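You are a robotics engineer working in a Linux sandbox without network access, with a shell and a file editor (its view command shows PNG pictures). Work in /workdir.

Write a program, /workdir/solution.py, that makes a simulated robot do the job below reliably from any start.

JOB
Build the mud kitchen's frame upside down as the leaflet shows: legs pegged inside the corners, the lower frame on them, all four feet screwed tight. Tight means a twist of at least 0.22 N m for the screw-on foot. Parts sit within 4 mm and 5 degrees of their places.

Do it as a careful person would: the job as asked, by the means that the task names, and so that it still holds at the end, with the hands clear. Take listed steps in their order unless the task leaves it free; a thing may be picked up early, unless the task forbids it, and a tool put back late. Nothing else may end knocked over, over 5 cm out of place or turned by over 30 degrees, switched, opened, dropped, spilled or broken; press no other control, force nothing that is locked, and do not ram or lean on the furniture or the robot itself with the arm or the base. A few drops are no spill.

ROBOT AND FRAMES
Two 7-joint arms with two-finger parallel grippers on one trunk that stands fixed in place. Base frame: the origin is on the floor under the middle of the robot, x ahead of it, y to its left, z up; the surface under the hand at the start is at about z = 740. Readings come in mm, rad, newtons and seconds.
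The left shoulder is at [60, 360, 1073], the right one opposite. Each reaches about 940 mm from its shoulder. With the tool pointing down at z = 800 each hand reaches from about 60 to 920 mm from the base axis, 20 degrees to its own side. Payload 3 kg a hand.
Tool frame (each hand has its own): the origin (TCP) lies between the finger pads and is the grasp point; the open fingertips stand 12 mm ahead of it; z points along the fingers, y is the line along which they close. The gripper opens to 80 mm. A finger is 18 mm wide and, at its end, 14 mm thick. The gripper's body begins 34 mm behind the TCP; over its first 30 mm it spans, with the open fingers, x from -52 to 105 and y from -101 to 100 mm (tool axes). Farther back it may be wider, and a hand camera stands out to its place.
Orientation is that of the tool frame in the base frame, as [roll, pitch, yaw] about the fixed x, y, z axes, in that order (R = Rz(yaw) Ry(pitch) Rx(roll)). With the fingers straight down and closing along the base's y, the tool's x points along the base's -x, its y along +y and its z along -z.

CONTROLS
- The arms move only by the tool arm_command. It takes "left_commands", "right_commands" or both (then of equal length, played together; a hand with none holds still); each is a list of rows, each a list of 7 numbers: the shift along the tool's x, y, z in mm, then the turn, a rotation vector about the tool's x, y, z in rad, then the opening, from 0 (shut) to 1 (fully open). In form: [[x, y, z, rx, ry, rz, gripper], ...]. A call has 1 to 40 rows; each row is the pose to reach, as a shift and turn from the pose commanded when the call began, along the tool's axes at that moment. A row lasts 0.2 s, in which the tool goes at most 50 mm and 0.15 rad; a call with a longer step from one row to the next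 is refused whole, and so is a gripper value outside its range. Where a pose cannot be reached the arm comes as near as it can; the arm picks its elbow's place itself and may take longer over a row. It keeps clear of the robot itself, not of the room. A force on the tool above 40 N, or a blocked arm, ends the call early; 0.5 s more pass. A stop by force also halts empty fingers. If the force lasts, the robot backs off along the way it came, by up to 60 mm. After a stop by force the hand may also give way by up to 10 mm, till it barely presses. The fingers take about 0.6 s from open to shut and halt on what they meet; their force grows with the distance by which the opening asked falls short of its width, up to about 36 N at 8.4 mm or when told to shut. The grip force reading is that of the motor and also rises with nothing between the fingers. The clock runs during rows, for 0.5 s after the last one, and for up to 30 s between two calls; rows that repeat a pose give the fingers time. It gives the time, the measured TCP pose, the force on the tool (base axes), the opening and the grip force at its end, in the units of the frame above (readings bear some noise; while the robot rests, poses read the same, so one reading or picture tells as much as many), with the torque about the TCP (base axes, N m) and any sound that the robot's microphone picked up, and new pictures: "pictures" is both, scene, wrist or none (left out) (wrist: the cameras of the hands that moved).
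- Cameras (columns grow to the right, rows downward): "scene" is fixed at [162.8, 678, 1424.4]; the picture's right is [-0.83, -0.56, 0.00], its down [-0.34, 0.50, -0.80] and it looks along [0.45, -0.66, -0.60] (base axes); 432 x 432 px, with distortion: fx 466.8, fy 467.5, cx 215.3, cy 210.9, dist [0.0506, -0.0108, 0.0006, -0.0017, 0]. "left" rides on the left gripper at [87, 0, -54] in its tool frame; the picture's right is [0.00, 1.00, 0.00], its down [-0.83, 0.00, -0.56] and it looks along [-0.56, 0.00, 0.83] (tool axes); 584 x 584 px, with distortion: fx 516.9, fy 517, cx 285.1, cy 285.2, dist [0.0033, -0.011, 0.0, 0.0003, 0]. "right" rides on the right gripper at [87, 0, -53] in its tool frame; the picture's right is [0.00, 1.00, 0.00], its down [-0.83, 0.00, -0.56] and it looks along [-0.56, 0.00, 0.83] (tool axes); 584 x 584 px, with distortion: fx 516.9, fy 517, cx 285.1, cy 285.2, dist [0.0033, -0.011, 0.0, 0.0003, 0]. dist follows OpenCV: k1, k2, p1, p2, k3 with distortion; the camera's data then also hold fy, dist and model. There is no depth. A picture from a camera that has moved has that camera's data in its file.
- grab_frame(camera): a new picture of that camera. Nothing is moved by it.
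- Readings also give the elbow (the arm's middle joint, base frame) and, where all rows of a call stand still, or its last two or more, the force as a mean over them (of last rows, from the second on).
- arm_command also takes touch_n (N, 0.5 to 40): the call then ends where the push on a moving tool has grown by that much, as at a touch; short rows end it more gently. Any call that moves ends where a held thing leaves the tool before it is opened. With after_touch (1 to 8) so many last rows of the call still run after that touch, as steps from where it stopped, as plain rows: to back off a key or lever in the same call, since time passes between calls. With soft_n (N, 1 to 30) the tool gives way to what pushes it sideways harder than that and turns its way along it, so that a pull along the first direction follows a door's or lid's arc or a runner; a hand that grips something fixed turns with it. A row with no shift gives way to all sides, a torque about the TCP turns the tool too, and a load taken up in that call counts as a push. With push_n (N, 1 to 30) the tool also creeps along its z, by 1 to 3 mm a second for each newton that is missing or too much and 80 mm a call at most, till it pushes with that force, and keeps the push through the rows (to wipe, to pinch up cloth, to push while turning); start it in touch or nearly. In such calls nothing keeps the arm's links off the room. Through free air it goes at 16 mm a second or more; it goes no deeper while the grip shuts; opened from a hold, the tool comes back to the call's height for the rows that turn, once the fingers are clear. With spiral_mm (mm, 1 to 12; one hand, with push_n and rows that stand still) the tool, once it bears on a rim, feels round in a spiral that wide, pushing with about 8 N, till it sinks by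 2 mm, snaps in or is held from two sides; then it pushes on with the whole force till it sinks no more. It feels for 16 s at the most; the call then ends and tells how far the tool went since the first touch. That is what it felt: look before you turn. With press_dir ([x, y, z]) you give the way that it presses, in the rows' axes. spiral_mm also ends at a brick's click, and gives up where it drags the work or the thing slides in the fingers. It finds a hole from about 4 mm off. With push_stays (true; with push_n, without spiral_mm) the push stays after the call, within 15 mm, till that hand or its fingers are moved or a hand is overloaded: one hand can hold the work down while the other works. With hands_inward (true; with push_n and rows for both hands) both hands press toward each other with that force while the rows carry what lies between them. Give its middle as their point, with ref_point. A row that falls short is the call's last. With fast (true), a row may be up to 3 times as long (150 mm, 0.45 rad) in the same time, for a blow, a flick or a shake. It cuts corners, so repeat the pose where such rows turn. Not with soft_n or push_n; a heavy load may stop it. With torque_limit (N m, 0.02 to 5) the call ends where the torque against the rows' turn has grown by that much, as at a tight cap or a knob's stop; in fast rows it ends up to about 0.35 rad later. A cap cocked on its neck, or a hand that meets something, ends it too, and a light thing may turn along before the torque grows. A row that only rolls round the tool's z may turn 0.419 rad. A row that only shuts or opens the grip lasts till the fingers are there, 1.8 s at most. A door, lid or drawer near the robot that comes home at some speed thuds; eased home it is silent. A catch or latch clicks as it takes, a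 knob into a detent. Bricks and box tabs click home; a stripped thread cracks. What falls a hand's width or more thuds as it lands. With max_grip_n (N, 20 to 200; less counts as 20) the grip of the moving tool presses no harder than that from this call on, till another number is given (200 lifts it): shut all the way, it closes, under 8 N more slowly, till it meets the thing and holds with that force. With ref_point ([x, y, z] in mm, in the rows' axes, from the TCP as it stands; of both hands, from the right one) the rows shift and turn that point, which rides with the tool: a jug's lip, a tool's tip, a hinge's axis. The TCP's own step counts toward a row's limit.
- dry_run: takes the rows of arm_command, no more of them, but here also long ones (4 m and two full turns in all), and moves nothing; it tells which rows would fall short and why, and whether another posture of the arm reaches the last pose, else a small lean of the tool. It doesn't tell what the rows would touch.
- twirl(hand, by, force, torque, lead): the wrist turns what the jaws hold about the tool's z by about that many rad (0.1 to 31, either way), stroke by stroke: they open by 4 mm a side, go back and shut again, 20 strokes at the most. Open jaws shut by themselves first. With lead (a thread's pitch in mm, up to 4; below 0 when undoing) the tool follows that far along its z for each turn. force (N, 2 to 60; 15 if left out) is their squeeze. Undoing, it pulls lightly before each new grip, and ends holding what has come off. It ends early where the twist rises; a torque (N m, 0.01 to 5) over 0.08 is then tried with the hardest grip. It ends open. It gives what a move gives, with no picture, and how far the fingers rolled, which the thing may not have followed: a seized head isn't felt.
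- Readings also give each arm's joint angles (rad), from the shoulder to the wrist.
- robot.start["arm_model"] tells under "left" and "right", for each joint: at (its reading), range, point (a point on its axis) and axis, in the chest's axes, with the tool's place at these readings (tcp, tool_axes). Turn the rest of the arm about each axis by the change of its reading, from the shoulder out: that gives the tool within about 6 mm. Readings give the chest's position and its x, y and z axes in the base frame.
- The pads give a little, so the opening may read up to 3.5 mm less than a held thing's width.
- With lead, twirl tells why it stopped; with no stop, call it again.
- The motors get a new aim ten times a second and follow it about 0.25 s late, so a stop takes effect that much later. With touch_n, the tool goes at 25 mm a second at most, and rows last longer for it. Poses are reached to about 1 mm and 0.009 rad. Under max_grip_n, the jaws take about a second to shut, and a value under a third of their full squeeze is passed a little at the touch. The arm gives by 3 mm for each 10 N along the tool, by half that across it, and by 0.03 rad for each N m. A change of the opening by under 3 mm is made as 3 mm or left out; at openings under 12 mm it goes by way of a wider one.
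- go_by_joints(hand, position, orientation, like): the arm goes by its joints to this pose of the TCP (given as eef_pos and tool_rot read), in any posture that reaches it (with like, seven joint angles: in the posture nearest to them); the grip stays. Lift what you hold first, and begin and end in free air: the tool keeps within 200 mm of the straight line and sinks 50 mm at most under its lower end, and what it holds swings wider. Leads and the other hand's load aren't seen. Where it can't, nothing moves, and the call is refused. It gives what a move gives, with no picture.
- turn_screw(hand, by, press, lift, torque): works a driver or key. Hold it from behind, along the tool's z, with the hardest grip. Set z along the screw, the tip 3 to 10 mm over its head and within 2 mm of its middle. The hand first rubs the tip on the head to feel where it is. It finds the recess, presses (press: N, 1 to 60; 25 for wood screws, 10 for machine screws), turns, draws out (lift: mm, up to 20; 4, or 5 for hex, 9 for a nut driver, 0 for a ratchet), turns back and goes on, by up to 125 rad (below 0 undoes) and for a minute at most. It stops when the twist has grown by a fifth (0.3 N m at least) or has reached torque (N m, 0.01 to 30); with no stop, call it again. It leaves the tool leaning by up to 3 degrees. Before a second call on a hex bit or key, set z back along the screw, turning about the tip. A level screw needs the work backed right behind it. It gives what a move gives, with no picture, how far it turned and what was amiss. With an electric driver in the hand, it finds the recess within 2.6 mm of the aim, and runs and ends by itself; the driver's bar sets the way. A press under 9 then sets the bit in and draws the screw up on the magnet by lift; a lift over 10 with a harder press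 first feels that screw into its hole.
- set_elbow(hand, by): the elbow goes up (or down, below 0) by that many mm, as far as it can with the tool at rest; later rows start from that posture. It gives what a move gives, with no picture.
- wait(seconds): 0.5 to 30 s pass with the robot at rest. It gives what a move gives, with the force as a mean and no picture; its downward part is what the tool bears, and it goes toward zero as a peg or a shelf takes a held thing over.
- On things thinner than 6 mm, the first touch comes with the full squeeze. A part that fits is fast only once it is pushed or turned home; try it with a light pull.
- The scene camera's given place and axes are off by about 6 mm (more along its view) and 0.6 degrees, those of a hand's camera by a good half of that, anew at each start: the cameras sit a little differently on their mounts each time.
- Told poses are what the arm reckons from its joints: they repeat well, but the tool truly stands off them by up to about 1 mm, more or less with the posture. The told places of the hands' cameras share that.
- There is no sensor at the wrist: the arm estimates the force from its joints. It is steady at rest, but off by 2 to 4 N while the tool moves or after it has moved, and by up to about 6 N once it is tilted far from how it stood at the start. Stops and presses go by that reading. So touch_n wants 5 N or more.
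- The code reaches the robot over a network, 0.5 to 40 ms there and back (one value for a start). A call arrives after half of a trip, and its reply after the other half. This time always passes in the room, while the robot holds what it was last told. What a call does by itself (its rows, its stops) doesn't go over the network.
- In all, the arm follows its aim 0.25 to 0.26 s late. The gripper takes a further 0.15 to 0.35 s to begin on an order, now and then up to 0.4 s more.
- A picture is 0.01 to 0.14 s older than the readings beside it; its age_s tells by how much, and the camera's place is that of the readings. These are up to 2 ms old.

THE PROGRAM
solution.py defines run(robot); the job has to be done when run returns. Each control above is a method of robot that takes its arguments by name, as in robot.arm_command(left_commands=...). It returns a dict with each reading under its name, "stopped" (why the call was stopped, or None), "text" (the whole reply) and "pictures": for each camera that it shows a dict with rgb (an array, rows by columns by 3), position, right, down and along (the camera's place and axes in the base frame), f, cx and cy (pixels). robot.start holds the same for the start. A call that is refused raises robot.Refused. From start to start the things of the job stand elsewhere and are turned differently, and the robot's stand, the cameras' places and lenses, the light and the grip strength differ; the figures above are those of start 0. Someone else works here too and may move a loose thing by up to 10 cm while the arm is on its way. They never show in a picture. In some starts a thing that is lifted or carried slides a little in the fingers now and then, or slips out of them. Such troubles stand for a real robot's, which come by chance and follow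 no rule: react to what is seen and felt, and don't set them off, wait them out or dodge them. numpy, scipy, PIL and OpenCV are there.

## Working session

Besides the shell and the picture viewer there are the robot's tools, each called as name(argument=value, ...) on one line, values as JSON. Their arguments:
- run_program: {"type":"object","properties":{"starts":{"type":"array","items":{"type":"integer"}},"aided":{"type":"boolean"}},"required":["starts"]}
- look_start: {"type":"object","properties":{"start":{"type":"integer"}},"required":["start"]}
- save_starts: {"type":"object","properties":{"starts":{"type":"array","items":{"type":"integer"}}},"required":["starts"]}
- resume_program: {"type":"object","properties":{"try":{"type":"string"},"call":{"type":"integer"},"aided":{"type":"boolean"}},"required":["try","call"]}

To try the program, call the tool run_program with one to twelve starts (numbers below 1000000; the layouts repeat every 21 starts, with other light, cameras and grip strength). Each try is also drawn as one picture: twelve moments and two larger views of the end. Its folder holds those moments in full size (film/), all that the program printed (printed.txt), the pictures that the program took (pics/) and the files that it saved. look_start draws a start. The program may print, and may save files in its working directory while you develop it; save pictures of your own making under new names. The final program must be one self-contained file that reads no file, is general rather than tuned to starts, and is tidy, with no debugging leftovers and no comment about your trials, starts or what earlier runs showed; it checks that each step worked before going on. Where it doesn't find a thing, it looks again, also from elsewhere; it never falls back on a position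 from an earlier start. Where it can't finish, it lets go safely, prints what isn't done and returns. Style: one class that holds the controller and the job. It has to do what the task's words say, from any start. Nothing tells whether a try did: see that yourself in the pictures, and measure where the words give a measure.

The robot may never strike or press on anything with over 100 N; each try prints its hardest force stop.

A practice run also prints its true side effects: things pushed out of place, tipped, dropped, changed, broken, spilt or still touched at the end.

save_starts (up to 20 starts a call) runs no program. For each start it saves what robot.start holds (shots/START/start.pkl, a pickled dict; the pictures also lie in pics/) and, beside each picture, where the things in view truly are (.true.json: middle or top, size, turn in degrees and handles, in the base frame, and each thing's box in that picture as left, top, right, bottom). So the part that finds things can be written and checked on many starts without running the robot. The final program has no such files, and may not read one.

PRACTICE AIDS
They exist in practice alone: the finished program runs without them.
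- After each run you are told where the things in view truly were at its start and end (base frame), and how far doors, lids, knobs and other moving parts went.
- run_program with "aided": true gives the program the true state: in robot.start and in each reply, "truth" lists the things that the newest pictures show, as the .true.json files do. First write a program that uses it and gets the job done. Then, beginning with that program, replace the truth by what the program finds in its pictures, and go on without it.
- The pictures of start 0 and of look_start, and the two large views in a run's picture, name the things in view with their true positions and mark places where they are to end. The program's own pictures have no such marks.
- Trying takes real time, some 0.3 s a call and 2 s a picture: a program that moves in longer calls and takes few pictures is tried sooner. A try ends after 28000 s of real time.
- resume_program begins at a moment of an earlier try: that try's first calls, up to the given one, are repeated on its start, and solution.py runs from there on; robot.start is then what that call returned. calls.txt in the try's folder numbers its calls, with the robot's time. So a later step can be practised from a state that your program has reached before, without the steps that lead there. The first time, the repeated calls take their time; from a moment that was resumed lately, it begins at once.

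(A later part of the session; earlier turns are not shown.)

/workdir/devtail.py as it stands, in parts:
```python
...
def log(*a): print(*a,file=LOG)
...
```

```bash
cd /workdir && cat > tmp/c1.py <<'E'
import re,glob,numpy as np
pat=re.compile(r' #(\d+) (\d+)s (\S+) (.) n(\d+) p\[(.*?)\] F\[(.*?)\]')
for d in sorted(glob.glob('/workdir/runs/028*')+glob.glob('/workdir/runs/030*')+glob.glob('/workdir/runs/040*')):
    R=[]
    for l in open(d+'/log.txt'):
        if m:=pat.match(l): R.append((int(m[1]),m[3],eval(m[6]),eval(m[7]),'STOP' in l))
    k=0
    for i,r in enumerate(R):
        if r[1]=='roll<catches':
            a,b,c,e,f,g=R[i-3],R[i-2],R[i-1],R[i],R[i+1],R[i+2]
            caught=g[1].startswith('catches')
            k=0 if caught else k+1
            if k>2: continue
            print(d[-11:],r[0],'z0 %.1f'%a[2][2],'dz touch %.1f%s press %.1f roll %.1f pull %.1f'%(b[2][2]-a[2][2],'*' if b[4] else ' ',c[2][2]-a[2][2],e[2][2]-a[2][2],f[2][2]-a[2][2]),'| F0 %5.1f  %5.1f %5.1f %5.1f %5.1f'%(a[3][2],b[3][2]-a[3][2],c[3][2]-a[3][2],e[3][2]-a[3][2],f[3][2]-a[3][2]),'CAUGHT' if caught else 'no')
E
python3 tmp/c1.py
```

```text
028_start21 447 z0 966.7 dz touch -6.3* press -6.4 roll -7.3 pull -3.4 | F0  -1.3   -0.7   1.6   3.2  -8.8 CAUGHT
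028_start21 505 z0 967.3 dz touch -6.2* press -6.2 roll -7.4 pull -3.4 | F0  -2.4    1.4   3.3   3.4 -10.4 CAUGHT
028_start21 565 z0 967.0 dz touch -6.7* press -6.7 roll -7.5 pull -4.1 | F0   0.9   -0.5   1.4   3.1 -10.0 CAUGHT
028_start21 625 z0 967.6 dz touch -5.2* press -5.3 roll -6.5 pull -2.6 | F0   0.5    0.4   2.3   3.9 -10.9 CAUGHT
028_start26 482 z0 968.4 dz touch -7.1* press -7.1 roll -8.1 pull -4.0 | F0   1.7    0.9   3.5   0.2 -12.6 CAUGHT
028_start26 559 z0 967.2 dz touch -6.3* press -6.3 roll -7.7 pull -4.1 | F0   1.9   -0.2   1.8   1.4 -10.6 CAUGHT
028_start26 660 z0 966.9 dz touch -6.3* press -6.3 roll -7.6 pull -4.2 | F0   1.9   -1.2   1.2   1.7 -12.3 CAUGHT
028_start26 720 z0 969.4 dz touch -7.5* press -7.5 roll -8.8 pull -4.8 | F0   2.8    0.9   3.3   2.0 -12.6 CAUGHT
028_start31 439 z0 967.9 dz touch -7.0* press -7.3 roll -8.2 pull -5.0 | F0  -1.3   -1.1   1.5   2.0  -7.9 CAUGHT
028_start31 516 z0 967.9 dz touch -6.4* press -6.4 roll -7.7 pull -5.2 | F0   2.2    0.7   3.1   1.2 -12.6 CAUGHT
028_start31 575 z0 966.4 dz touch -5.7* press -5.7 roll -6.9 pull -3.2 | F0  -1.0    0.0   2.5   3.5 -10.8 CAUGHT
028_start31 635 z0 967.6 dz touch -6.4* press -6.4 roll -7.5 pull -3.6 | F0   2.2    0.1   2.5   3.4 -12.7 CAUGHT
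028_start32 429 z0 968.0 dz touch -6.6* press -6.6 roll -7.5 pull -3.3 | F0   0.2    0.8   3.7   3.3 -11.5 CAUGHT
028_start32 489 z0 968.1 dz touch -6.9* press -6.9 roll -7.7 pull -4.3 | F0   1.9   -0.8   1.4   1.6 -15.0 CAUGHT
028_start32 548 z0 966.5 dz touch -5.7* press -5.8 roll -6.9 pull -3.3 | F0   0.4   -2.3   0.3   1.2 -13.2 CAUGHT
028_start32 606 z0 985.0 dz touch -3.4  press -4.5 roll -6.2 pull 3.6 | F0   0.0   -0.6   0.1   0.4   0.6 no
028_start32 608 z0 980.5 dz touch -1.7  press 8.1 roll 7.8 pull 27.8 | F0   0.1    0.3   0.5   0.0   0.5 no
028_start32 1243 z0 966.5 dz touch -5.7* press -5.7 roll -6.7 pull -4.9 | F0  -1.2    0.7   3.0   3.6 -10.6 CAUGHT
028_start33 405 z0 965.3 dz touch -5.0* press -5.0 roll -6.0 pull -1.8 | F0   0.9    0.9   3.3   3.2 -10.0 CAUGHT
028_start33 509 z0 970.5 dz touch -6.9* press -6.9 roll -8.1 pull -3.4 | F0   2.6    2.0   3.6   0.9 -12.2 CAUGHT
028_start33 568 z0 968.0 dz touch -6.0* press -6.0 roll -7.1 pull -4.7 | F0   0.7    1.3   3.3   3.1 -11.0 CAUGHT
028_start33 628 z0 968.9 dz touch -5.4* press -5.4 roll -6.9 pull -3.6 | F0   1.5   -1.5   1.2   3.2 -11.8 CAUGHT
028_start34 607 z0 967.6 dz touch -6.7* press -6.7 roll -7.7 pull -4.1 | F0   1.8    0.6   3.2   3.3 -11.0 CAUGHT
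028_start34 665 z0 966.5 dz touch -6.3* press -6.3 roll -7.5 pull -4.0 | F0   1.2    0.6   3.1   2.9 -12.0 CAUGHT
028_start34 740 z0 967.4 dz touch -7.5* press -7.6 roll -8.5 pull -5.3 | F0   0.4    1.4   3.7   2.3 -10.0 CAUGHT
028_start34 800 z0 968.0 dz touch -6.1* press -6.1 roll -7.0 pull -4.8 | F0   0.1    1.4   3.8   3.3 -10.0 CAUGHT
028_start35 415 z0 968.2 dz touch -7.4* press -7.4 roll -8.2 pull -3.7 | F0   2.5   -0.7   1.7   0.8 -11.3 CAUGHT
028_start35 474 z0 967.1 dz touch -6.6* press -6.6 roll -7.7 pull -3.5 | F0   1.2   -0.6   1.9   1.8  -9.9 CAUGHT
028_start35 532 z0 967.9 dz touch -6.6* press -6.6 roll -7.5 pull -4.4 | F0   1.5    0.8   2.7   1.4 -11.5 CAUGHT
028_start35 592 z0 967.3 dz touch -5.4* press -5.4 roll -6.6 pull -3.0 | F0   0.5    0.4   3.0   2.7 -10.8 CAUGHT
028_start38 494 z0 967.5 dz touch -7.0* press -7.1 roll -8.3 pull -4.7 | F0  -1.0    0.4   2.3   2.7 -10.1 CAUGHT
028_start38 695 z0 966.3 dz touch -5.7* press -5.8 roll -6.8 pull -2.4 | F0   0.5    0.0   2.9   2.6 -12.2 CAUGHT
028_start38 754 z0 965.1 dz touch -5.8* press -5.9 roll -7.0 pull -4.3 | F0  -0.3    1.1   3.3   2.1 -12.0 CAUGHT
028_start38 829 z0 967.3 dz touch -6.6* press -6.6 roll -7.8 pull -3.9 | F0   0.1   -1.5  -0.2   0.9 -11.9 CAUGHT
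028_start39 447 z0 966.2 dz touch -5.7* press -5.9 roll -7.0 pull -2.7 | F0   0.2   -0.2   2.3   3.4 -11.5 CAUGHT
028_start39 507 z0 966.8 dz touch -5.5  press -5.5 roll -6.7 pull -4.5 | F0   4.3    3.8   4.6   6.8  -5.1 no
028_start39 509 z0 961.3 dz touch -1.2  press 1.0 roll 2.1 pull 22.9 | F0   8.9    2.2  -9.7 -11.3  -7.2 no
028_start39 517 z0 967.3 dz touch -5.7* press -5.7 roll -7.0 pull -2.9 | F0   2.7   -0.1   2.2   1.6 -11.5 CAUGHT
028_start39 576 z0 967.1 dz touch -5.9* press -5.9 roll -6.6 pull -3.1 | F0   1.0    0.0   1.8   0.9 -13.6 CAUGHT
028_start39 651 z0 966.2 dz touch -5.1* press -5.2 roll -6.5 pull -3.1 | F0   0.2    0.3   3.1   3.4 -10.3 CAUGHT
028_start40 472 z0 968.2 dz touch -7.2* press -7.2 roll -7.9 pull -4.1 | F0  -1.3    0.8   2.9   3.7  -9.1 CAUGHT
028_start40 549 z0 967.9 dz touch -6.7* press -6.8 roll -7.8 pull -3.9 | F0  -3.4    3.8   6.0   4.6  -8.0 CAUGHT
028_start40 608 z0 967.8 dz touch -6.3* press -6.3 roll -7.6 pull -4.1 | F0  -1.8    0.4   2.6   3.2 -11.5 CAUGHT
028_start40 666 z0 967.2 dz touch -6.4* press -6.4 roll -7.6 pull -3.5 | F0  -0.2    0.5   3.3   4.4 -13.1 CAUGHT
030_start54 497 z0 965.7 dz touch -5.9* press -6.0 roll -7.0 pull -3.3 | F0  -1.2    0.0   2.6   3.4  -9.0 CAUGHT
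030_start54 558 z0 967.4 dz touch -6.4* press -6.4 roll -7.6 pull -3.2 | F0   0.4    2.3   4.5   3.9  -9.9 CAUGHT
030_start54 618 z0 966.8 dz touch -6.1* press -6.1 roll -7.1 pull -4.6 | F0  -1.1    0.1   2.3   2.9 -11.4 CAUGHT
030_start54 678 z0 967.6 dz touch -6.0* press -6.0 roll -7.1 pull -2.7 | F0   1.9    1.0   3.7   1.7 -14.5 CAUGHT
030_start56 420 z0 966.4 dz touch -5.8* press -5.8 roll -6.8 pull -3.1 | F0  -0.3    0.3   2.5   3.0  -9.7 CAUGHT
030_start56 483 z0 967.3 dz touch -6.6* press -6.6 roll -7.7 pull -3.7 | F0   1.4   -1.3   1.8   1.2 -14.3 CAUGHT
030_start56 544 z0 970.8 dz touch -7.1* press -7.1 roll -8.2 pull -4.2 | F0  -0.3    0.2   4.2   3.3  -9.9 CAUGHT
030_start56 617 z0 969.0 dz touch -6.9* press -6.9 roll -7.8 pull -4.3 | F0   0.3    0.3   2.4   4.5 -12.5 CAUGHT
040_start58 420 z0 966.7 dz touch -5.9* press -6.0 roll -7.1 pull -2.9 | F0   1.2   -0.5   1.8   2.5 -10.8 CAUGHT
040_start58 488 z0 966.6 dz touch -6.4* press -6.4 roll -7.6 pull -4.3 | F0   2.5   -0.5   1.8  -0.1 -13.2 CAUGHT
040_start58 562 z0 967.9 dz touch -6.8* press -6.8 roll -7.9 pull -3.2 | F0   0.9    0.9   3.6   4.5 -10.3 CAUGHT
040_start58 675 z0 971.8 dz touch -5.6* press -5.6 roll -7.0 pull -3.3 | F0   2.6   -0.2   2.1   2.5 -13.1 CAUGHT
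040_start59 430 z0 966.0 dz touch -6.1* press -6.1 roll -7.1 pull -3.5 | F0   0.1   -0.8   1.4   3.0  -8.8 CAUGHT
040_start59 490 z0 967.6 dz touch -7.1  press -7.2 roll -8.2 pull -7.0 | F0  -0.6    4.3   5.7   7.6  -5.2 no
040_start59 501 z0 968.9 dz touch -5.5* press -5.9 roll -5.9 pull 0.5 | F0 -10.0   -0.8   0.1   5.4  -1.9 no
040_start60 517 z0 968.1 dz touch -6.3* press -6.4 roll -7.7 pull -3.0 | F0   1.0   -0.1   2.1   3.8 -10.5 CAUGHT
040_start60 578 z0 966.6 dz touch -5.7* press -5.7 roll -6.7 pull -2.4 | F0   1.3    0.1   2.5   2.4  -9.7 CAUGHT
040_start60 639 z0 966.7 dz touch -6.0* press -6.0 roll -7.2 pull -4.7 | F0   0.3    0.0   2.6   4.5  -9.5 CAUGHT
040_start60 701 z0 968.8 dz touch -5.6* press -5.6 roll -7.5 pull -3.6 | F0   1.2    0.4   2.0   4.5 -11.1 CAUGHT
040_start61 373 z0 967.4 dz touch -6.6* press -6.7 roll -8.1 pull -3.6 | F0   0.1    1.5   4.0   1.8  -8.9 CAUGHT
040_start61 436 z0 968.3 dz touch -6.7* press -6.7 roll -8.0 pull -3.6 | F0   0.1   -0.6   1.9   1.4 -11.3 CAUGHT
040_start61 496 z0 968.3 dz touch -3.9* press -3.9 roll -5.3 pull -1.3 | F0   0.2   -2.1   1.9   2.3 -13.1 CAUGHT
040_start61 557 z0 967.3 dz touch -6.7* press -6.7 roll -7.8 pull -4.5 | F0   0.5    0.9   3.5   1.6 -12.0 CAUGHT
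040_start64 644 z0 969.0 dz touch -7.4* press -7.4 roll -8.4 pull -5.2 | F0  -0.7    1.2   3.0   1.7 -10.0 CAUGHT
040_start64 702 z0 967.9 dz touch -7.1* press -7.1 roll -8.0 pull -4.3 | F0  -0.9    0.1   2.7   3.4 -12.3 CAUGHT
040_start64 762 z0 968.1 dz touch -7.2* press -7.2 roll -8.1 pull -4.7 | F0   0.5    0.6   2.9   2.2 -10.5 CAUGHT
040_start65 497 z0 967.0 dz touch -5.7  press -5.7 roll -6.6 pull -4.3 | F0   0.5    3.8   5.5   4.5  -4.1 no
040_start65 508 z0 968.5 dz touch -3.7* press -3.8 roll -4.3 pull 3.6 | F0  -7.4   -1.3   1.6   1.3  -2.8 no
040_start66 427 z0 967.6 dz touch -6.3* press -6.4 roll -7.4 pull -3.6 | F0   2.1    0.7   2.5   1.8 -10.5 CAUGHT
040_start66 488 z0 968.4 dz touch -6.8* press -6.8 roll -7.9 pull -4.0 | F0   2.7   -0.9   1.8   2.7 -10.7 CAUGHT
040_start66 547 z0 966.6 dz touch -6.4* press -6.5 roll -7.5 pull -3.6 | F0  -0.7    1.3   3.7   2.3  -8.9 CAUGHT
040_start66 605 z0 967.5 dz touch -6.8* press -6.8 roll -7.8 pull -4.5 | F0   0.1    2.3   4.5   5.3 -10.1 CAUGHT
040_start67 433 z0 969.7 dz touch -7.2* press -7.3 roll -8.3 pull -4.6 | F0  -2.4    0.8   2.6   4.1  -8.0 CAUGHT
040_start67 493 z0 966.9 dz touch -6.1* press -6.1 roll -7.1 pull -3.0 | F0  -2.0    2.2   3.9   4.5  -9.8 CAUGHT
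040_start67 554 z0 966.4 dz touch -6.8* press -6.9 roll -7.9 pull -4.8 | F0   0.1    1.7   3.6   1.2 -12.3 CAUGHT
040_start67 615 z0 967.3 dz touch -6.7* press -6.7 roll -7.9 pull -3.1 | F0   0.4    0.3   2.5   3.3 -10.2 CAUGHT
040_start68 436 z0 967.4 dz touch -5.6* press -5.7 roll -6.8 pull -2.7 | F0   0.9   -1.0   1.6   3.4  -8.5 CAUGHT
040_start68 501 z0 966.0 dz touch -5.5* press -5.9 roll -6.7 pull -3.5 | F0   0.4   -0.3   1.7   2.9  -9.6 CAUGHT
040_start68 568 z0 967.0 dz touch -6.1* press -6.1 roll -7.2 pull -4.7 | F0   1.7    0.0   2.0   2.3 -12.6 CAUGHT
040_start68 628 z0 968.0 dz touch -6.9* press -6.9 roll -8.0 pull -4.4 | F0   0.4    2.1   4.6   3.3 -11.9 CAUGHT
040_start69 479 z0 967.0 dz touch -5.6* press -5.6 roll -6.7 pull -2.3 | F0   0.0    0.8   3.3   4.8  -9.8 CAUGHT
040_start69 540 z0 966.1 dz touch -5.7* press -5.7 roll -6.8 pull -3.3 | F0   0.1   -0.9   1.2   2.3 -12.2 CAUGHT
040_start69 614 z0 967.8 dz touch -5.7* press -5.7 roll -7.1 pull -3.7 | F0  -0.1   -0.3   2.1   2.0 -11.6 CAUGHT
040_start69 688 z0 966.8 dz touch -5.4* press -5.5 roll -6.9 pull -5.2 | F0  -0.8   -1.1   1.0   2.4 -11.1 CAUGHT
040_start70 536 z0 966.5 dz touch -5.9* press -5.9 roll -6.9 pull -3.6 | F0  -0.1    0.5   2.5   1.9 -10.7 CAUGHT
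040_start70 610 z0 967.4 dz touch -6.6* press -6.6 roll -7.5 pull -4.5 | F0   1.4    0.9   3.3   2.5 -11.7 CAUGHT
040_start70 722 z0 967.1 dz touch -5.9* press -5.9 roll -7.4 pull -3.5 | F0  -0.9    0.0   2.9   1.7 -11.6 CAUGHT
040_start70 848 z0 968.2 dz touch -5.9* press -5.9 roll -7.1 pull -2.9 | F0   2.0   -2.3  -0.2   0.5 -13.4 CAUGHT
```

```bash
cd /workdir && awk '/STATE/{s=$2} s>=75 && s<=134' runs/040_start63/log.txt | grep -v "survey<survey\|look . survey" | cut -c1-210 | head -130
```

```text
STATE 81
PICK leg right [ 779.42 -467.59  739.92] tilt 0 ease 30
 #82 139s go<hover r n10 p[758.5, -478.6, 1017.5] F[0.8, -0.7, 1.2] w49.9 q[-0.4  0.6  0.3  1.4 -0.2  1.2 -0.5]    
 #83 look r hover<pick<pick
    fit leg [ 780.29 -467.1   739.91] d[ 0.87  0.48 -0.02] r[ 0.02 -0.   -1.09] q0.87 n153
 #84 141s go<pick r n2 p[780.5, -468.9, 948.6] F[0.7, -0.7, 0.9] w49.9 q[-0.4  0.7  0.3  1.4 -0.2  1.1 -0.5]    
 #85 143s pick<pick r n2 p[780.2, -467.8, 929.5] F[1.1, -1.6, -1.7] w49.9 q[-0.4  0.7  0.3  1.4 -0.2  1.1 -0.5]    
 #86 144s pick<pick r n3 p[780.5, -468.9, 907.4] F[-0.4, -1.3, -0.8] w49.9 q[-0.4  0.8  0.3  1.4 -0.2  1.  -0.5] {'touch_n': 12}   
 #87 146s set_jaws<pick r n1 p[780.4, -469.1, 908.5] F[-0.2, -1.9, -0.8] w29.9 q[-0.4  0.8  0.3  1.4 -0.2  1.  -0.5] {'max_grip_n': 200}   
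 #88 147s pick<pick r n3 p[780.5, -469.1, 940.0] F[-0.2, -2.0, -2.5] w29.9 q[-0.4  0.7  0.3  1.4 -0.2  1.1 -0.5]    
 #89 look r check_load<pick<pick
    fit leg [ 780.61 -467.07  770.54] d[ 0.22  0.03 -0.87] r[ 0.32  0.55 -0.26] q1.00 n113
    fit leg [ 780.66 -467.09  770.29] d[ 0.27  0.01 -1.12] r[ 0.27  0.63 -0.43] q0.98 n111
 #90 149s go<bring r n9 p[695.2, -235.6, 995.2] F[-0.9, -0.6, 0.4] w29.9 q[ 0.   0.3  0.2  1.9 -0.5  0.8  0.5]    
 #91 look r check_load<bring<fit_leg
    fit leg [ 730.06 -270.89  833.57] d[-0.   -0.2   0.16] r[-0.19  0.02  0.49] q0.98 n112
    fit leg [ 730.06 -270.88  833.59] d[-0.   -0.19  0.18] r[-0.19  0.02  0.51] q0.98 n112
    fit frame [ 640.04 -118.64  739.98] d[ 0.11  0.15 -0.  ] r[0.   0.   0.06] q0.87 n60
 #92 150s carry<fit_leg r n1 p[695.6, -236.4, 977.9] F[-0.2, -0.5, -0.6] w29.9 q[ 0.   0.3  0.2  1.9 -0.5  0.8  0.6]    
 #93 155s carry<fit_leg r n23 p[724.6, -266.4, 957.2] F[-1.1, -0.9, -1.2] w29.9 q[-0.1  0.5  0.3  1.7 -0.2  1.   0.3] {'touch_n': 12}   
 #94 158s carry<fit_leg r n9 p[727.4, -268.6, 918.6] F[0.7, -1.1, 3.9] w29.9 q[-0.1  0.6  0.3  1.7 -0.2  0.9  0.3] {'touch_n': 8}   
 #95 159s set_jaws<draw_off r n1 p[727.4, -268.6, 918.5] F[0.7, -1.6, -0.2] w49.9 q[-0.1  0.6  0.3  1.7 -0.2  0.9  0.3]    
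 #96 160s draw_off<let_go r n3 p[726.3, -267.9, 985.3] F[0.7, -1.1, -1.3] w49.9 q[-0.1  0.5  0.3  1.7 -0.2  1.   0.2]    
STATE 96
 #97 162s look_at<inspect r n3 p[656.8, -268.9, 1048.8] F[0.2, -1.3, -0.9] w79.8 q[-0.2  0.2  0.4  1.9 -0.1  1.1  0.2]    
 #98 look r look_at<inspect<inspect
    fit frame [ 640.06 -118.8   739.95] d[ 0.02 -0.16 -0.02] r[ 0.    0.   -0.12] q0.95 n122
    fit leg [ 729.45 -268.32  748.55] d[ 1.86 -0.44 -1.38] r[-0.04 -0.21 -0.52] q0.88 n124
INSPECT leg [-148.5  -88.5   10. ] [-0.43 -1.86 -1.38]
STATE 98
PICK leg left [695.63  97.79 739.87] tilt 0 ease 30
 #99 165s go_home<go r n11 p[402.9, -601.7, 1201.5] F[1.4, -1.8, -0.8] w79.8 q[-0.5 -0.4 -0.1  2.2 -0.   1.4 -1.1]    
 #100 169s go<hover l n15 p[672.8, 106.2, 1015.7] F[0.9, 3.2, -0.3] w49.9 q[ 0.3  0.4  0.1  1.7 -0.   1.1  0.1]    
 #101 look l hover<pick<pick
    fit leg [696.52  96.41 739.85] d[ 0.89 -1.38 -0.02] r[-0.05 -0.    0.26] q0.86 n162
 #102 170s go<pick l n2 p[696.2, 96.3, 947.5] F[-0.1, 2.2, -0.1] w49.9 q[ 0.3  0.5  0.1  1.6 -0.   1.   0.1]    
 #103 171s pick<pick l n1 p[696.6, 97.8, 927.8] F[0.0, 3.0, -0.3] w49.9 q[ 0.3  0.6  0.1  1.6 -0.   0.9  0.1]    
 #104 172s pick<pick l n3 p[696.7, 96.9, 907.4] F[-0.5, 1.4, 1.6] w49.9 q[ 0.3  0.6  0.1  1.6 -0.   0.9  0.1] {'touch_n': 12}   
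 #105 174s set_jaws<pick l n1 p[696.6, 96.9, 907.4] F[-0.5, 1.5, 1.7] w29.6 q[ 0.3  0.6  0.1  1.6 -0.   0.9  0.1] {'max_grip_n': 200}   
 #106 175s pick<pick l n3 p[696.2, 96.9, 940.1] F[0.2, 0.3, -1.2] w29.6 q[ 0.3  0.6  0.1  1.6 -0.   1.   0.1]    
 #107 look l check_load<pick<pick
    fit leg [696.59  97.05 771.76] d[ 0.64  0.59 -0.79] r[ 0.11  0.39 -0.44] q0.98 n123
    fit leg [696.6   97.05 771.65] d[ 0.64  0.59 -0.91] r[ 0.12  0.43 -0.44] q0.99 n125
 #108 179s go<bring l n15 p[697.9, 62.4, 994.5] F[1.6, 0.8, 0.8] w29.6 q[ 0.1  0.4  0.3  1.8 -0.   0.7 -1.1]    
 #109 look l check_load<bring<fit_leg
    fit leg [732.96  25.04 834.17] d[-0.98 -0.32  0.13] r[-0.14  0.17 -0.16] q0.98 n123
    fit leg [732.95  25.02 834.19] d[-0.98 -0.34  0.14] r[-0.16  0.17 -0.17] q0.98 n123
    fit frame [ 641.12 -121.1   739.98] d[ 1.06 -2.29  0.02] r[-0.01  0.01  0.07] q0.86 n152
 #110 179s carry<fit_leg l n1 p[697.8, 59.8, 977.1] F[-0.3, -0.3, -0.6] w29.6 q[ 0.1  0.5  0.3  1.8 -0.   0.6 -1.1]    
 #111 184s carry<fit_leg l n23 p[727.4, 30.5, 955.2] F[-2.1, 1.4, -1.8] w29.6 q[ 0.3  0.7  0.2  1.3 -0.2  1.1 -1. ] {'touch_n': 12}   
 #112 187s carry<fit_leg l n9 p[730.3, 28.9, 917.9] F[0.4, 1.8, 2.5] w29.6 q[ 0.3  0.8  0.2  1.3 -0.2  1.1 -1. ] {'touch_n': 8}   
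 #113 188s set_jaws<draw_off l n1 p[730.0, 28.8, 914.6] F[-0.2, 1.2, 1.9] w49.7 q[ 0.3  0.8  0.2  1.3 -0.2  1.1 -1. ]    
 #114 189s draw_off<let_go l n3 p[730.5, 29.4, 984.4] F[-0.3, 0.6, -1.1] w49.7 q[ 0.3  0.7  0.3  1.2 -0.2  1.2 -1. ]    
STATE 114
 #115 190s look_at<inspect l n3 p[729.4, 98.5, 1049.1] F[0.6, 1.5, -0.6] w79.8 q[ 0.2  0.6  0.3  1.3 -0.1  1.3 -1.1]    
 #116 look l look_at<inspect<inspect
    fit frame [ 641.03 -121.41  739.99] d[-0.09 -0.32  0.01] r[0.   0.   0.08] q0.94 n321
    fit leg [730.44  25.33 748.18] d[ 0.33 -1.4  -1.77] r[-0.24  0.21  0.14] q0.92 n129
INSPECT leg [148.5 -88.5  10. ] [-1.4  -0.34 -1.77]
STATE 116
PICK leg left [543.43 366.93 740.06] tilt 0 ease 30
 #117 193s go<hover l n11 p[519.0, 371.8, 1018.9] F[1.4, 0.7, 0.2] w49.7 q[-0.  -0.2  0.   2.4  0.   0.9 -0.2]    
 #118 look l hover<pick<pick
    fit leg [544.54 366.36 740.03] d[ 1.11 -0.57 -0.02] r[-0.05 -0.02  0.83] q0.89 n168
 #119 194s go<pick l n2 p[545.3, 366.9, 947.8] F[0.5, 0.4, -1.4] w49.7 q[-0.   0.   0.   2.4 -0.   0.7 -0.2]    
 #120 195s pick<pick l n2 p[544.4, 367.3, 928.3] F[1.6, 1.5, -0.3] w49.7 q[-0.   0.   0.   2.4 -0.   0.7 -0.2]    
 #121 197s pick<pick l n3 p[544.4, 367.4, 907.3] F[0.5, 2.9, 0.7] w49.7 q[-0.   0.1  0.   2.4 -0.   0.6 -0.2] {'touch_n': 12}   
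 #122 199s set_jaws<pick l n1 p[544.5, 367.5, 907.4] F[-1.4, 1.7, 1.0] w29.6 q[-0.   0.1  0.   2.4 -0.   0.6 -0.2] {'max_grip_n': 200}   
 #123 200s pick<pick l n3 p[544.3, 366.8, 939.3] F[-1.3, 1.3, -1.8] w29.6 q[-0.   0.   0.   2.4  0.   0.7 -0.2]    
 #124 look l check_load<pick<pick
    fit leg [545.66 366.05 770.99] d[ 1.33  0.39 -0.94] r[-0.21  0.18 -0.25] q0.98 n121
    fit leg [545.68 366.06 770.93] d[ 1.35  0.39 -1.  ] r[-0.21  0.19 -0.22] q0.98 n121
 #125 204s go<bring l n16 p[519.9, 61.0, 994.7] F[-0.6, 2.3, -0.5] w29.6 q[ 0.3 -0.   0.3  2.4  0.2  0.5 -1.1]    
 #126 look l check_load<bring<fit_leg
    fit leg [554.8   23.19 835.07] d[-0.95 -0.33  0.7 ] r[-0.26  0.26  0.29] q0.99 n121
    fit leg [554.77  23.21 835.12] d[-0.97 -0.31  0.76] r[-0.27  0.25  0.25] q0.98 n120
    fit frame [ 640.09 -119.96  739.96] d[-0.94  1.45 -0.03] r[ 0.    0.01 -0.01] q0.78 n173
 #127 204s carry<fit_leg l n1 p[520.1, 62.8, 974.5] F[-0.2, 0.8, 0.9] w29.6 q[ 0.3  0.   0.3  2.4  0.1  0.4 -1.1]    
 #128 208s carry<fit_leg l n23 p[536.9, 49.8, 969.9] F[0.9, 1.8, -1.8] w29.6 q[ 0.3  0.1  0.2  2.2 -0.   0.7 -1. ] {'touch_n': 12}  STOP row 18 (left hand): F changed by as much as was asked; the commanded pose
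 #129 210s carry<fit_leg l n13 p[540.1, 44.7, 960.1] F[1.1, -1.2, -0.6] w29.6 q[ 0.3  0.2  0.2  2.2 -0.1  0.7 -1. ] {'touch_n': 8}  STOP row 5 (left hand): F changed by as much as was asked; the commanded pose 
 #130 211s carry<fit_leg l n10 p[541.1, 44.2, 959.5] F[-0.4, 2.0, -1.9] w29.6 q[ 0.3  0.2  0.2  2.2 -0.   0.7 -1. ] {'touch_n': 8}  STOP row 3 (left hand): F changed by as much as was asked; the commanded pose 
 #131 212s carry<fit_leg l n10 p[541.7, 44.0, 952.9] F[1.4, -1.8, -6.8] w29.6 q[ 0.3  0.2  0.2  2.1 -0.1  0.7 -1. ] {'touch_n': 8}  STOP row 3 (left hand): F changed by as much as was asked; the commanded pose 
 #132 214s fit_leg<fit_next l n5 p[541.3, 44.1, 997.2] F[-1.5, -0.5, -9.0] w29.9 q[ 0.3  0.1  0.2  2.1 -0.   0.9 -1. ]    
 #133 215s go<bring l n3 p[581.8, 62.5, 994.1] F[-0.5, 1.4, -1.1] w29.9 q[ 0.2  0.3  0.2  1.9  0.3  1.  -1.2]    
 #134 look l check_load<bring<fit_leg
    fit leg [546.6   37.96 831.91] d[-4.26 14.08 -2.13] r[ 5.07  1.38 -0.64] q0.95 n116
    fit leg [546.44  38.58 831.43] d[-4.41 14.7  -2.61] r[ 5.42  1.37 -0.84] q1.00 n122
    fit frame [ 642.57 -116.52  739.97] d[2.49 3.44 0.01] r[-0.   -0.   -0.04] q0.35 n46
    fit frame [ 644.63 -116.78  739.96] d[ 4.55  3.18 -0.01] r[ 0.    0.   -0.47] q0.41 n50
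SETBACK 134 the frame isn't where it was fit_next>fit_leg>see_frame
STATE 134
 #135 216s free_hands<build l n5 p[582.0, 62.8, 1029.4] F[0.9, 1.7, -2.1] w29.9 q[ 0.2  0.2  0.2  1.9  0.2  1.1 -1.2]    
 #136 220s free_hands<build l n13 p[541.9, 366.9, 938.8] F[0.1, -1.0, -1.9] w29.9 q[-0.  -0.   0.   2.5 -0.   0.6 -0.2]    
PUT [544.54 366.36 740.03]
 #137 222s put_down<put_down l n8 p[543.0, 367.2, 907.7] F[-0.6, 0.7, 1.6] w29.9 q[-0.   0.1  0.   2.5 -0.   0.5 -0.2] {'touch_n': 10}   
 #138 223s set_jaws<draw_off l n1 p[542.6, 367.1, 907.6] F[-1.0, 2.5, 0.9] w49.9 q[-0.   0.1  0.   2.5 -0.   0.5 -0.2]    
 #139 224s draw_off<let_go l n3 p[537.6, 366.2, 961.4] F[0.2, 2.0, 0.5] w49.9 q[-0.  -0.1  0.   2.5 -0.   0.6 -0.2]    
 #140 226s go<hover l n2 p[510.1, 370.7, 1014.4] F[-0.6, 0.5, 0.3] w49.9 q[-0.  -0.3 -0.   2.5 -0.   0.8 -0.2]    
 #141 look l hover<put_down<put_down
    fit leg [542.42 366.04 740.01] d[-2.11 -0.32 -0.02] r[-0.   -0.01 -0.16] q0.88 n165
 #142 228s go_home<survey l n8 p[398.5, 600.2, 1201.3] F[3.4, 0.8, -1.7] w49.9 q[-0.2 -0.5 -0.4  2.2 -0.2  1.4 -1. ]    
 #175 275s go_home<survey r n0 p[399.7, -600.8, 1198.0] F[0.2, -0.9, -0.1] w79.8 q[-0.  -0.5 -0.5  2.2 -0.2  1.4 -0.9] {'position': [399.5, -601.5, 1198.4], 'orientation': [-3.138, 0.004, -2.618], 'like': [0.0,
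   LOOSE long rail [ 592.37 -587.4   748.86] up [-0. -0.  1.] q0.93
   LOOSE leg [541.21 365.55 739.98] up [-0. -0.  1.] q0.71
   LOOSE leg [ 508.33 -526.7   740.01] up [-0.  0.  1.] q0.89
   LOOSE short rail [ 580.03 -674.19  748.93] up [-0. -0.  1.] q0.95
   LOOSE peg [ 499.27 -326.82  750.68] up [0. 0. 1.] q0.73
   LOOSE peg [ 474.15 -427.13  750.71] up [0. 0. 1.] q0.66
   LOOSE foot [ 653.96 -489.23  740.02] up [-0.  0.  1.] q0.86
   LOOSE foot [ 449.79 -211.    740.04] up [ 0. -0.  1.] q0.86
   LOOSE foot [674.57 390.98 740.23] up [-0. -0.  1.] q0.75
   LOOSE foot [779.29 180.65 740.03] up [-0. -0.  1.] q0.73
   LOOSE long rail [638.41 275.42 748.71] up [0.   0.01 1.  ] q0.63
   LOOSE short rail [535.46 214.87 749.12] up [0. 0. 1.] q0.59
   LOOSE peg [469.62  86.27 750.74] up [ 0. -0.  1.] q0.56
   LOOSE peg [532.93 129.   751.15] up [-0.14 -0.    0.99] q0.53
```

View /workdir/runs/040_start63/film.png

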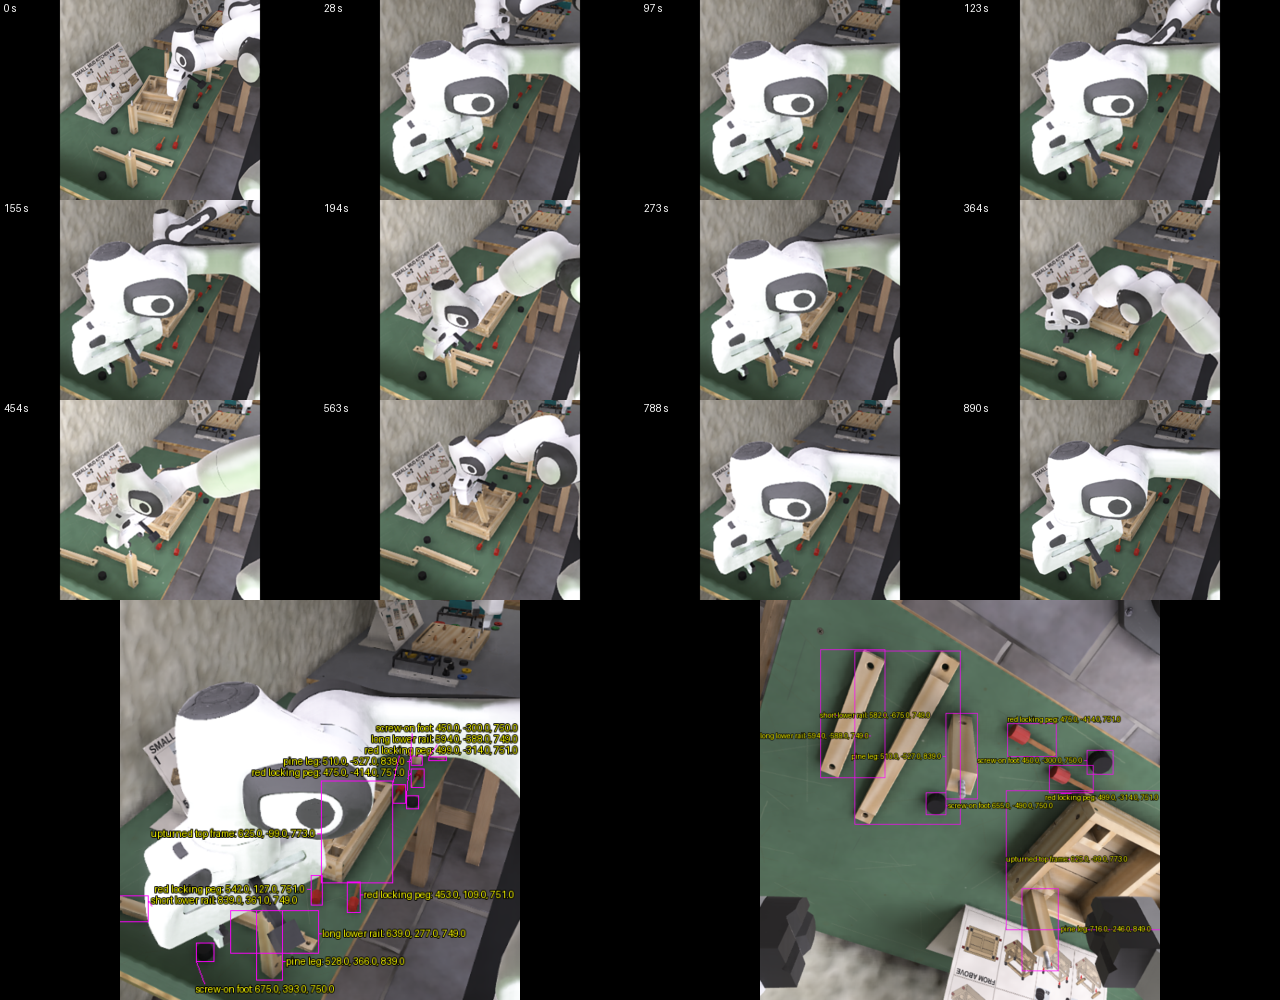

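```bash
cd /workdir && awk '/STATE/{s=$2} s>=225 && s<=305' runs/040_start63/log.txt | grep -v "survey<survey\|look . survey\|LOOSE" | cut -c1-200 | head -90
```

```text
STATE 235
PICK leg left [541.21 365.55 739.98] tilt 0 ease 30
 #236 382s go<hover l n20 p[536.8, 341.1, 1017.9] F[0.5, 2.0, -0.9] w50.4 q[ 0.5 -0.2 -0.4  2.4 -0.1  0.9  1.5]    
 #237 look l hover<pick<pick
    fit leg [541.14 366.24 739.99] d[-0.07  0.69  0.  ] r[0.01 0.03 2.37] q0.89 n157
 #238 383s go<pick l n2 p[540.9, 367.5, 948.2] F[1.4, -0.2, 0.2] w50.4 q[ 0.5 -0.  -0.5  2.4 -0.   0.7  1.4]    
 #239 384s pick<pick l n2 p[540.9, 367.0, 927.4] F[-0.3, 1.7, 0.7] w50.4 q[ 0.5  0.  -0.5  2.4  0.   0.7  1.4]    
 #240 385s pick<pick l n2 p[541.6, 366.6, 907.9] F[-0.1, 1.2, 2.4] w50.4 q[ 0.4  0.1 -0.5  2.5  0.1  0.6  1.3] {'touch_n': 12}   
 #241 387s set_jaws<pick l n1 p[541.5, 366.6, 907.9] F[0.1, 1.8, 1.4] w29.9 q[ 0.4  0.1 -0.5  2.5  0.1  0.6  1.3] {'max_grip_n': 200}   
 #242 388s pick<pick l n3 p[541.8, 367.2, 939.9] F[-1.0, 2.3, -2.5] w16.9 q[ 0.4  0.  -0.5  2.4  0.   0.7  1.4]   STOP row 3 (left hand): the held thing left the tool; the commanded pose is now the me
SETBACK 242 the leg isn't between the fingers as it should be fit_next>pick>pick>check_load>check_grip
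STATE 242
 #243 390s free_hands<build l n5 p[541.4, 367.4, 975.5] F[0.3, 0.6, -2.6] w6.8 q[ 0.4 -0.1 -0.5  2.4 -0.   0.8  1.4]    
 #244 390s set_jaws<free_hands l n1 p[541.6, 367.1, 974.8] F[-0.5, 0.2, -0.4] w18.7 q[ 0.4 -0.1 -0.5  2.4 -0.   0.8  1.4]    
 #245 391s free_hands<build l n2 p[541.3, 367.1, 1015.0] F[1.5, 0.7, 0.0] w18.7 q[ 0.4 -0.1 -0.4  2.4 -0.1  0.9  1.4]    
 #246 392s free_hands<build l n1 p[541.8, 367.9, 1039.4] F[-0.1, 2.6, -0.8] w18.7 q[ 0.4 -0.2 -0.4  2.3 -0.1  1.   1.4]    
 #247 396s go_home<survey l n15 p[399.7, 600.1, 1200.6] F[0.6, 1.7, -1.9] w18.7 q[ 0.5 -0.8 -0.8  2.2 -0.5  1.6 -0.6]    
STATE 279
PICK leg left [540.4  365.92 740.  ] tilt 0 ease 30
 #280 454s go<hover l n8 p[516.0, 373.1, 1017.4] F[1.4, 2.5, 0.2] w49.7 q[ 0.6 -0.2 -0.6  2.4 -0.2  0.9 -0.1]    
 #281 look l hover<pick<pick
    fit leg [541.57 366.15 739.98] d[ 1.17  0.24 -0.02] r[ 0.   -0.02  4.06] q0.96 n181
 #282 455s go<pick l n2 p[541.9, 367.0, 947.9] F[-0.7, 1.4, 0.9] w49.7 q[ 0.6 -0.  -0.7  2.4 -0.   0.7 -0.2]    
 #283 456s pick<pick l n2 p[541.5, 367.2, 927.0] F[-0.1, 0.6, 3.7] w49.7 q[ 0.6  0.  -0.6  2.4  0.   0.7 -0.2]    
 #284 457s pick<pick l n2 p[540.8, 366.6, 908.3] F[1.5, 2.0, 1.9] w49.7 q[ 0.6  0.1 -0.6  2.5  0.1  0.6 -0.3] {'touch_n': 12}   
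 #285 459s set_jaws<pick l n1 p[540.9, 366.8, 908.2] F[1.1, 2.0, 1.1] w29.6 q[ 0.6  0.1 -0.6  2.5  0.1  0.6 -0.2] {'max_grip_n': 200}   
 #286 460s pick<pick l n3 p[540.5, 366.9, 939.6] F[-1.1, 3.2, -4.4] w29.6 q[ 0.6  0.  -0.6  2.4  0.   0.7 -0.2]    
 #287 look l check_load<pick<pick
    fit leg [541.74 366.11 771.04] d[ 0.57 -0.14 -0.33] r[-0.15  0.3  -0.21] q0.98 n121
    fit leg [541.75 366.11 771.01] d[ 0.57 -0.14 -0.37] r[-0.15  0.31 -0.21] q0.98 n121
 #288 464s go<bring l n16 p[508.1, 88.3, 996.4] F[-0.5, 2.2, -1.1] w29.6 q[ 1.  -0.1 -0.5  2.5  0.1  0.5 -1.1]    
 #289 look l check_load<bring<fit_leg
    fit leg [543.16  50.81 835.83] d[-0.64 -0.34  0.12] r[-0.1   0.22  0.04] q0.97 n120
    fit leg [543.17  50.81 835.84] d[-0.63 -0.34  0.14] r[-0.11  0.23  0.08] q0.97 n120
    fit frame [629.11 -98.19 740.28] d[ 1.37 -3.63  0.01] r[0.   0.   0.23] q0.42 n91
    fit frame [629.78 -99.95 740.27] d[ 2.04 -5.4  -0.01] r[0.   0.   0.41] q0.58 n128
 #290 464s carry<fit_leg l n1 p[510.6, 82.7, 978.1] F[0.0, 0.1, -0.3] w29.6 q[ 1.  -0.  -0.5  2.5  0.2  0.4 -1.2]    
 #291 466s carry<fit_leg l n24 p[509.3, 82.7, 974.7] F[-1.7, 1.1, 2.8] w29.6 q[ 1.  -0.  -0.5  2.5  0.1  0.4 -1.1] {'touch_n': 12}  STOP row 5 (left hand): F changed by as much as was asked; the comma
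 #292 467s carry<fit_leg l n15 p[510.3, 81.8, 975.0] F[0.4, 1.1, 1.2] w29.6 q[ 1.  -0.  -0.5  2.5  0.1  0.4 -1.1] {'touch_n': 8}  STOP row 2 (left hand): F changed by as much as was asked; the command
 #293 468s fit_leg<fit_next l n2 p[510.1, 81.9, 988.7] F[-1.2, 0.5, -1.5] w29.6 q[ 1.  -0.1 -0.5  2.5  0.1  0.5 -1.1]    
 #294 470s go<bring l n6 p[572.1, 82.1, 994.5] F[-1.1, 1.9, 0.8] w29.6 q[ 0.9  0.3 -0.5  1.9  0.4  1.1 -1.4]    
 #295 look l check_load<bring<fit_leg
    fit leg [538.42  45.   833.39] d[ 0.34 -1.15 -0.17] r[-0.35 -0.02  0.6 ] q0.99 n125
    fit leg [538.43  44.97 833.37] d[ 0.34 -1.17 -0.19] r[-0.35 -0.02  0.64] q0.99 n125
    fit frame [ 627.07 -101.14  740.29] d[-2.71 -1.18  0.02] r[ 0.   -0.    0.24] q0.66 n101
 #296 470s carry<fit_leg l n1 p[569.2, 80.4, 978.6] F[1.0, 0.1, 0.1] w29.6 q[ 0.9  0.3 -0.5  2.   0.5  1.1 -1.4]    
 #297 473s carry<fit_leg l n23 p[576.9, 86.0, 972.6] F[-1.1, 3.8, 0.7] w29.9 q[ 0.9  0.3 -0.5  2.   0.4  1.1 -1.4] {'touch_n': 12}  STOP row 10 (left hand): F changed by as much as was asked; the comm
 #298 474s carry<fit_leg l n16 p[576.0, 85.7, 973.2] F[0.6, 1.7, 3.2] w29.9 q[ 0.9  0.3 -0.5  2.   0.4  1.1 -1.4] {'touch_n': 8}  STOP row 3 (left hand): F changed by as much as was asked; the command
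 #299 475s fit_leg<fit_next l n2 p[576.4, 85.6, 989.6] F[0.1, 1.0, -2.0] w29.9 q[ 0.9  0.3 -0.5  2.   0.4  1.1 -1.4]    
 #300 476s go<bring l n6 p[505.9, 17.7, 996.2] F[1.0, 1.4, 1.3] w29.9 q[ 1.2  0.1 -0.5  2.1 -0.3  0.9 -0.7]    
 #301 look l check_load<bring<fit_leg
    fit leg [538.67  53.49 833.98] d[-2.85  1.91 -0.79] r[0.7  0.77 1.49] q0.63 n77
    fit leg [538.79  53.54 833.29] d[-2.73  1.96 -1.48] r[0.88 0.71 1.81] q0.62 n75
    fit frame [627.81 -97.94 740.3 ] d[0.74 3.19 0.01] r[-0.    0.    0.04] q0.57 n94
    fit frame [627.74 -97.56 740.3 ] d[0.68 3.58 0.02] r[-0.  0. -0.] q0.61 n101
 #302 477s carry<fit_leg l n1 p[506.4, 21.0, 980.4] F[-1.2, 0.9, 3.2] w29.9 q[ 1.2  0.1 -0.5  2.2 -0.3  0.8 -0.7]    
 #303 478s carry<fit_leg l n24 p[506.6, 20.9, 980.0] F[1.3, 0.6, 0.0] w29.9 q[ 1.2  0.2 -0.5  2.2 -0.3  0.8 -0.7] {'touch_n': 12}  STOP row 3 (left hand): F changed by as much as was asked; the comman
 #304 480s carry<fit_leg l n16 p[507.5, 21.9, 980.0] F[-1.0, 1.9, 1.2] w29.6 q[ 1.2  0.1 -0.5  2.2 -0.3  0.8 -0.7] {'touch_n': 8}  STOP row 2 (left hand): F changed by as much as was asked; the comman
 #305 480s fit_leg<fit_next l n2 p[506.9, 22.1, 990.4] F[0.0, 1.2, -1.4] w29.6 q[ 1.2  0.1 -0.5  2.2 -0.3  0.8 -0.7]    
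SETBACK 305 the leg doesn't go into its socket fit_next>fit_leg
STATE 305
 #306 482s free_hands<build l n5 p[507.3, 22.1, 1025.1] F[0.4, 1.6, -2.4] w29.6 q[ 1.2  0.1 -0.5  2.1 -0.3  0.9 -0.7]    
 #307 485s free_hands<build l n13 p[538.0, 366.4, 939.3] F[1.0, 1.7, 0.0] w29.6 q[ 0.7 -0.  -0.8  2.5 -0.1  0.7 -0.2]    
PUT [541.57 366.15 739.98]
 #308 487s put_down<put_down l n8 p[537.9, 366.2, 908.1] F[0.1, 3.3, 2.3] w29.6 q[ 0.7  0.1 -0.7  2.5  0.1  0.6 -0.2] {'touch_n': 10}   
 #309 488s set_jaws<draw_off l n1 p[538.0, 366.2, 908.2] F[0.8, 2.1, 2.2] w49.7 q[ 0.7  0.1 -0.7  2.5  0.1  0.6 -0.2]    
 #310 489s draw_off<let_go l n3 p[537.7, 365.4, 963.6] F[0.4, 0.5, 1.4] w49.7 q[ 0.8 -0.1 -0.8  2.4 -0.1  0.7 -0.1]    
 #311 490s go<hover l n2 p[512.0, 368.7, 1018.1] F[1.9, 0.9, -1.5] w49.7 q[ 0.8 -0.3 -0.7  2.5 -0.3  0.9  0. ]    
 #312 look l hover<put_down<put_down
    fit leg [546.56 365.79 739.95] d[ 4.98 -0.37 -0.02] r[ 0.01 -0.01 -0.88] q0.94 n176
 #313 492s go_home<survey l n8 p[400.7, 601.5, 1198.6] F[-0.2, 0.6, -0.2] w49.7 q[ 0.5 -0.8 -0.8  2.2 -0.5  1.6 -0.7]    
```

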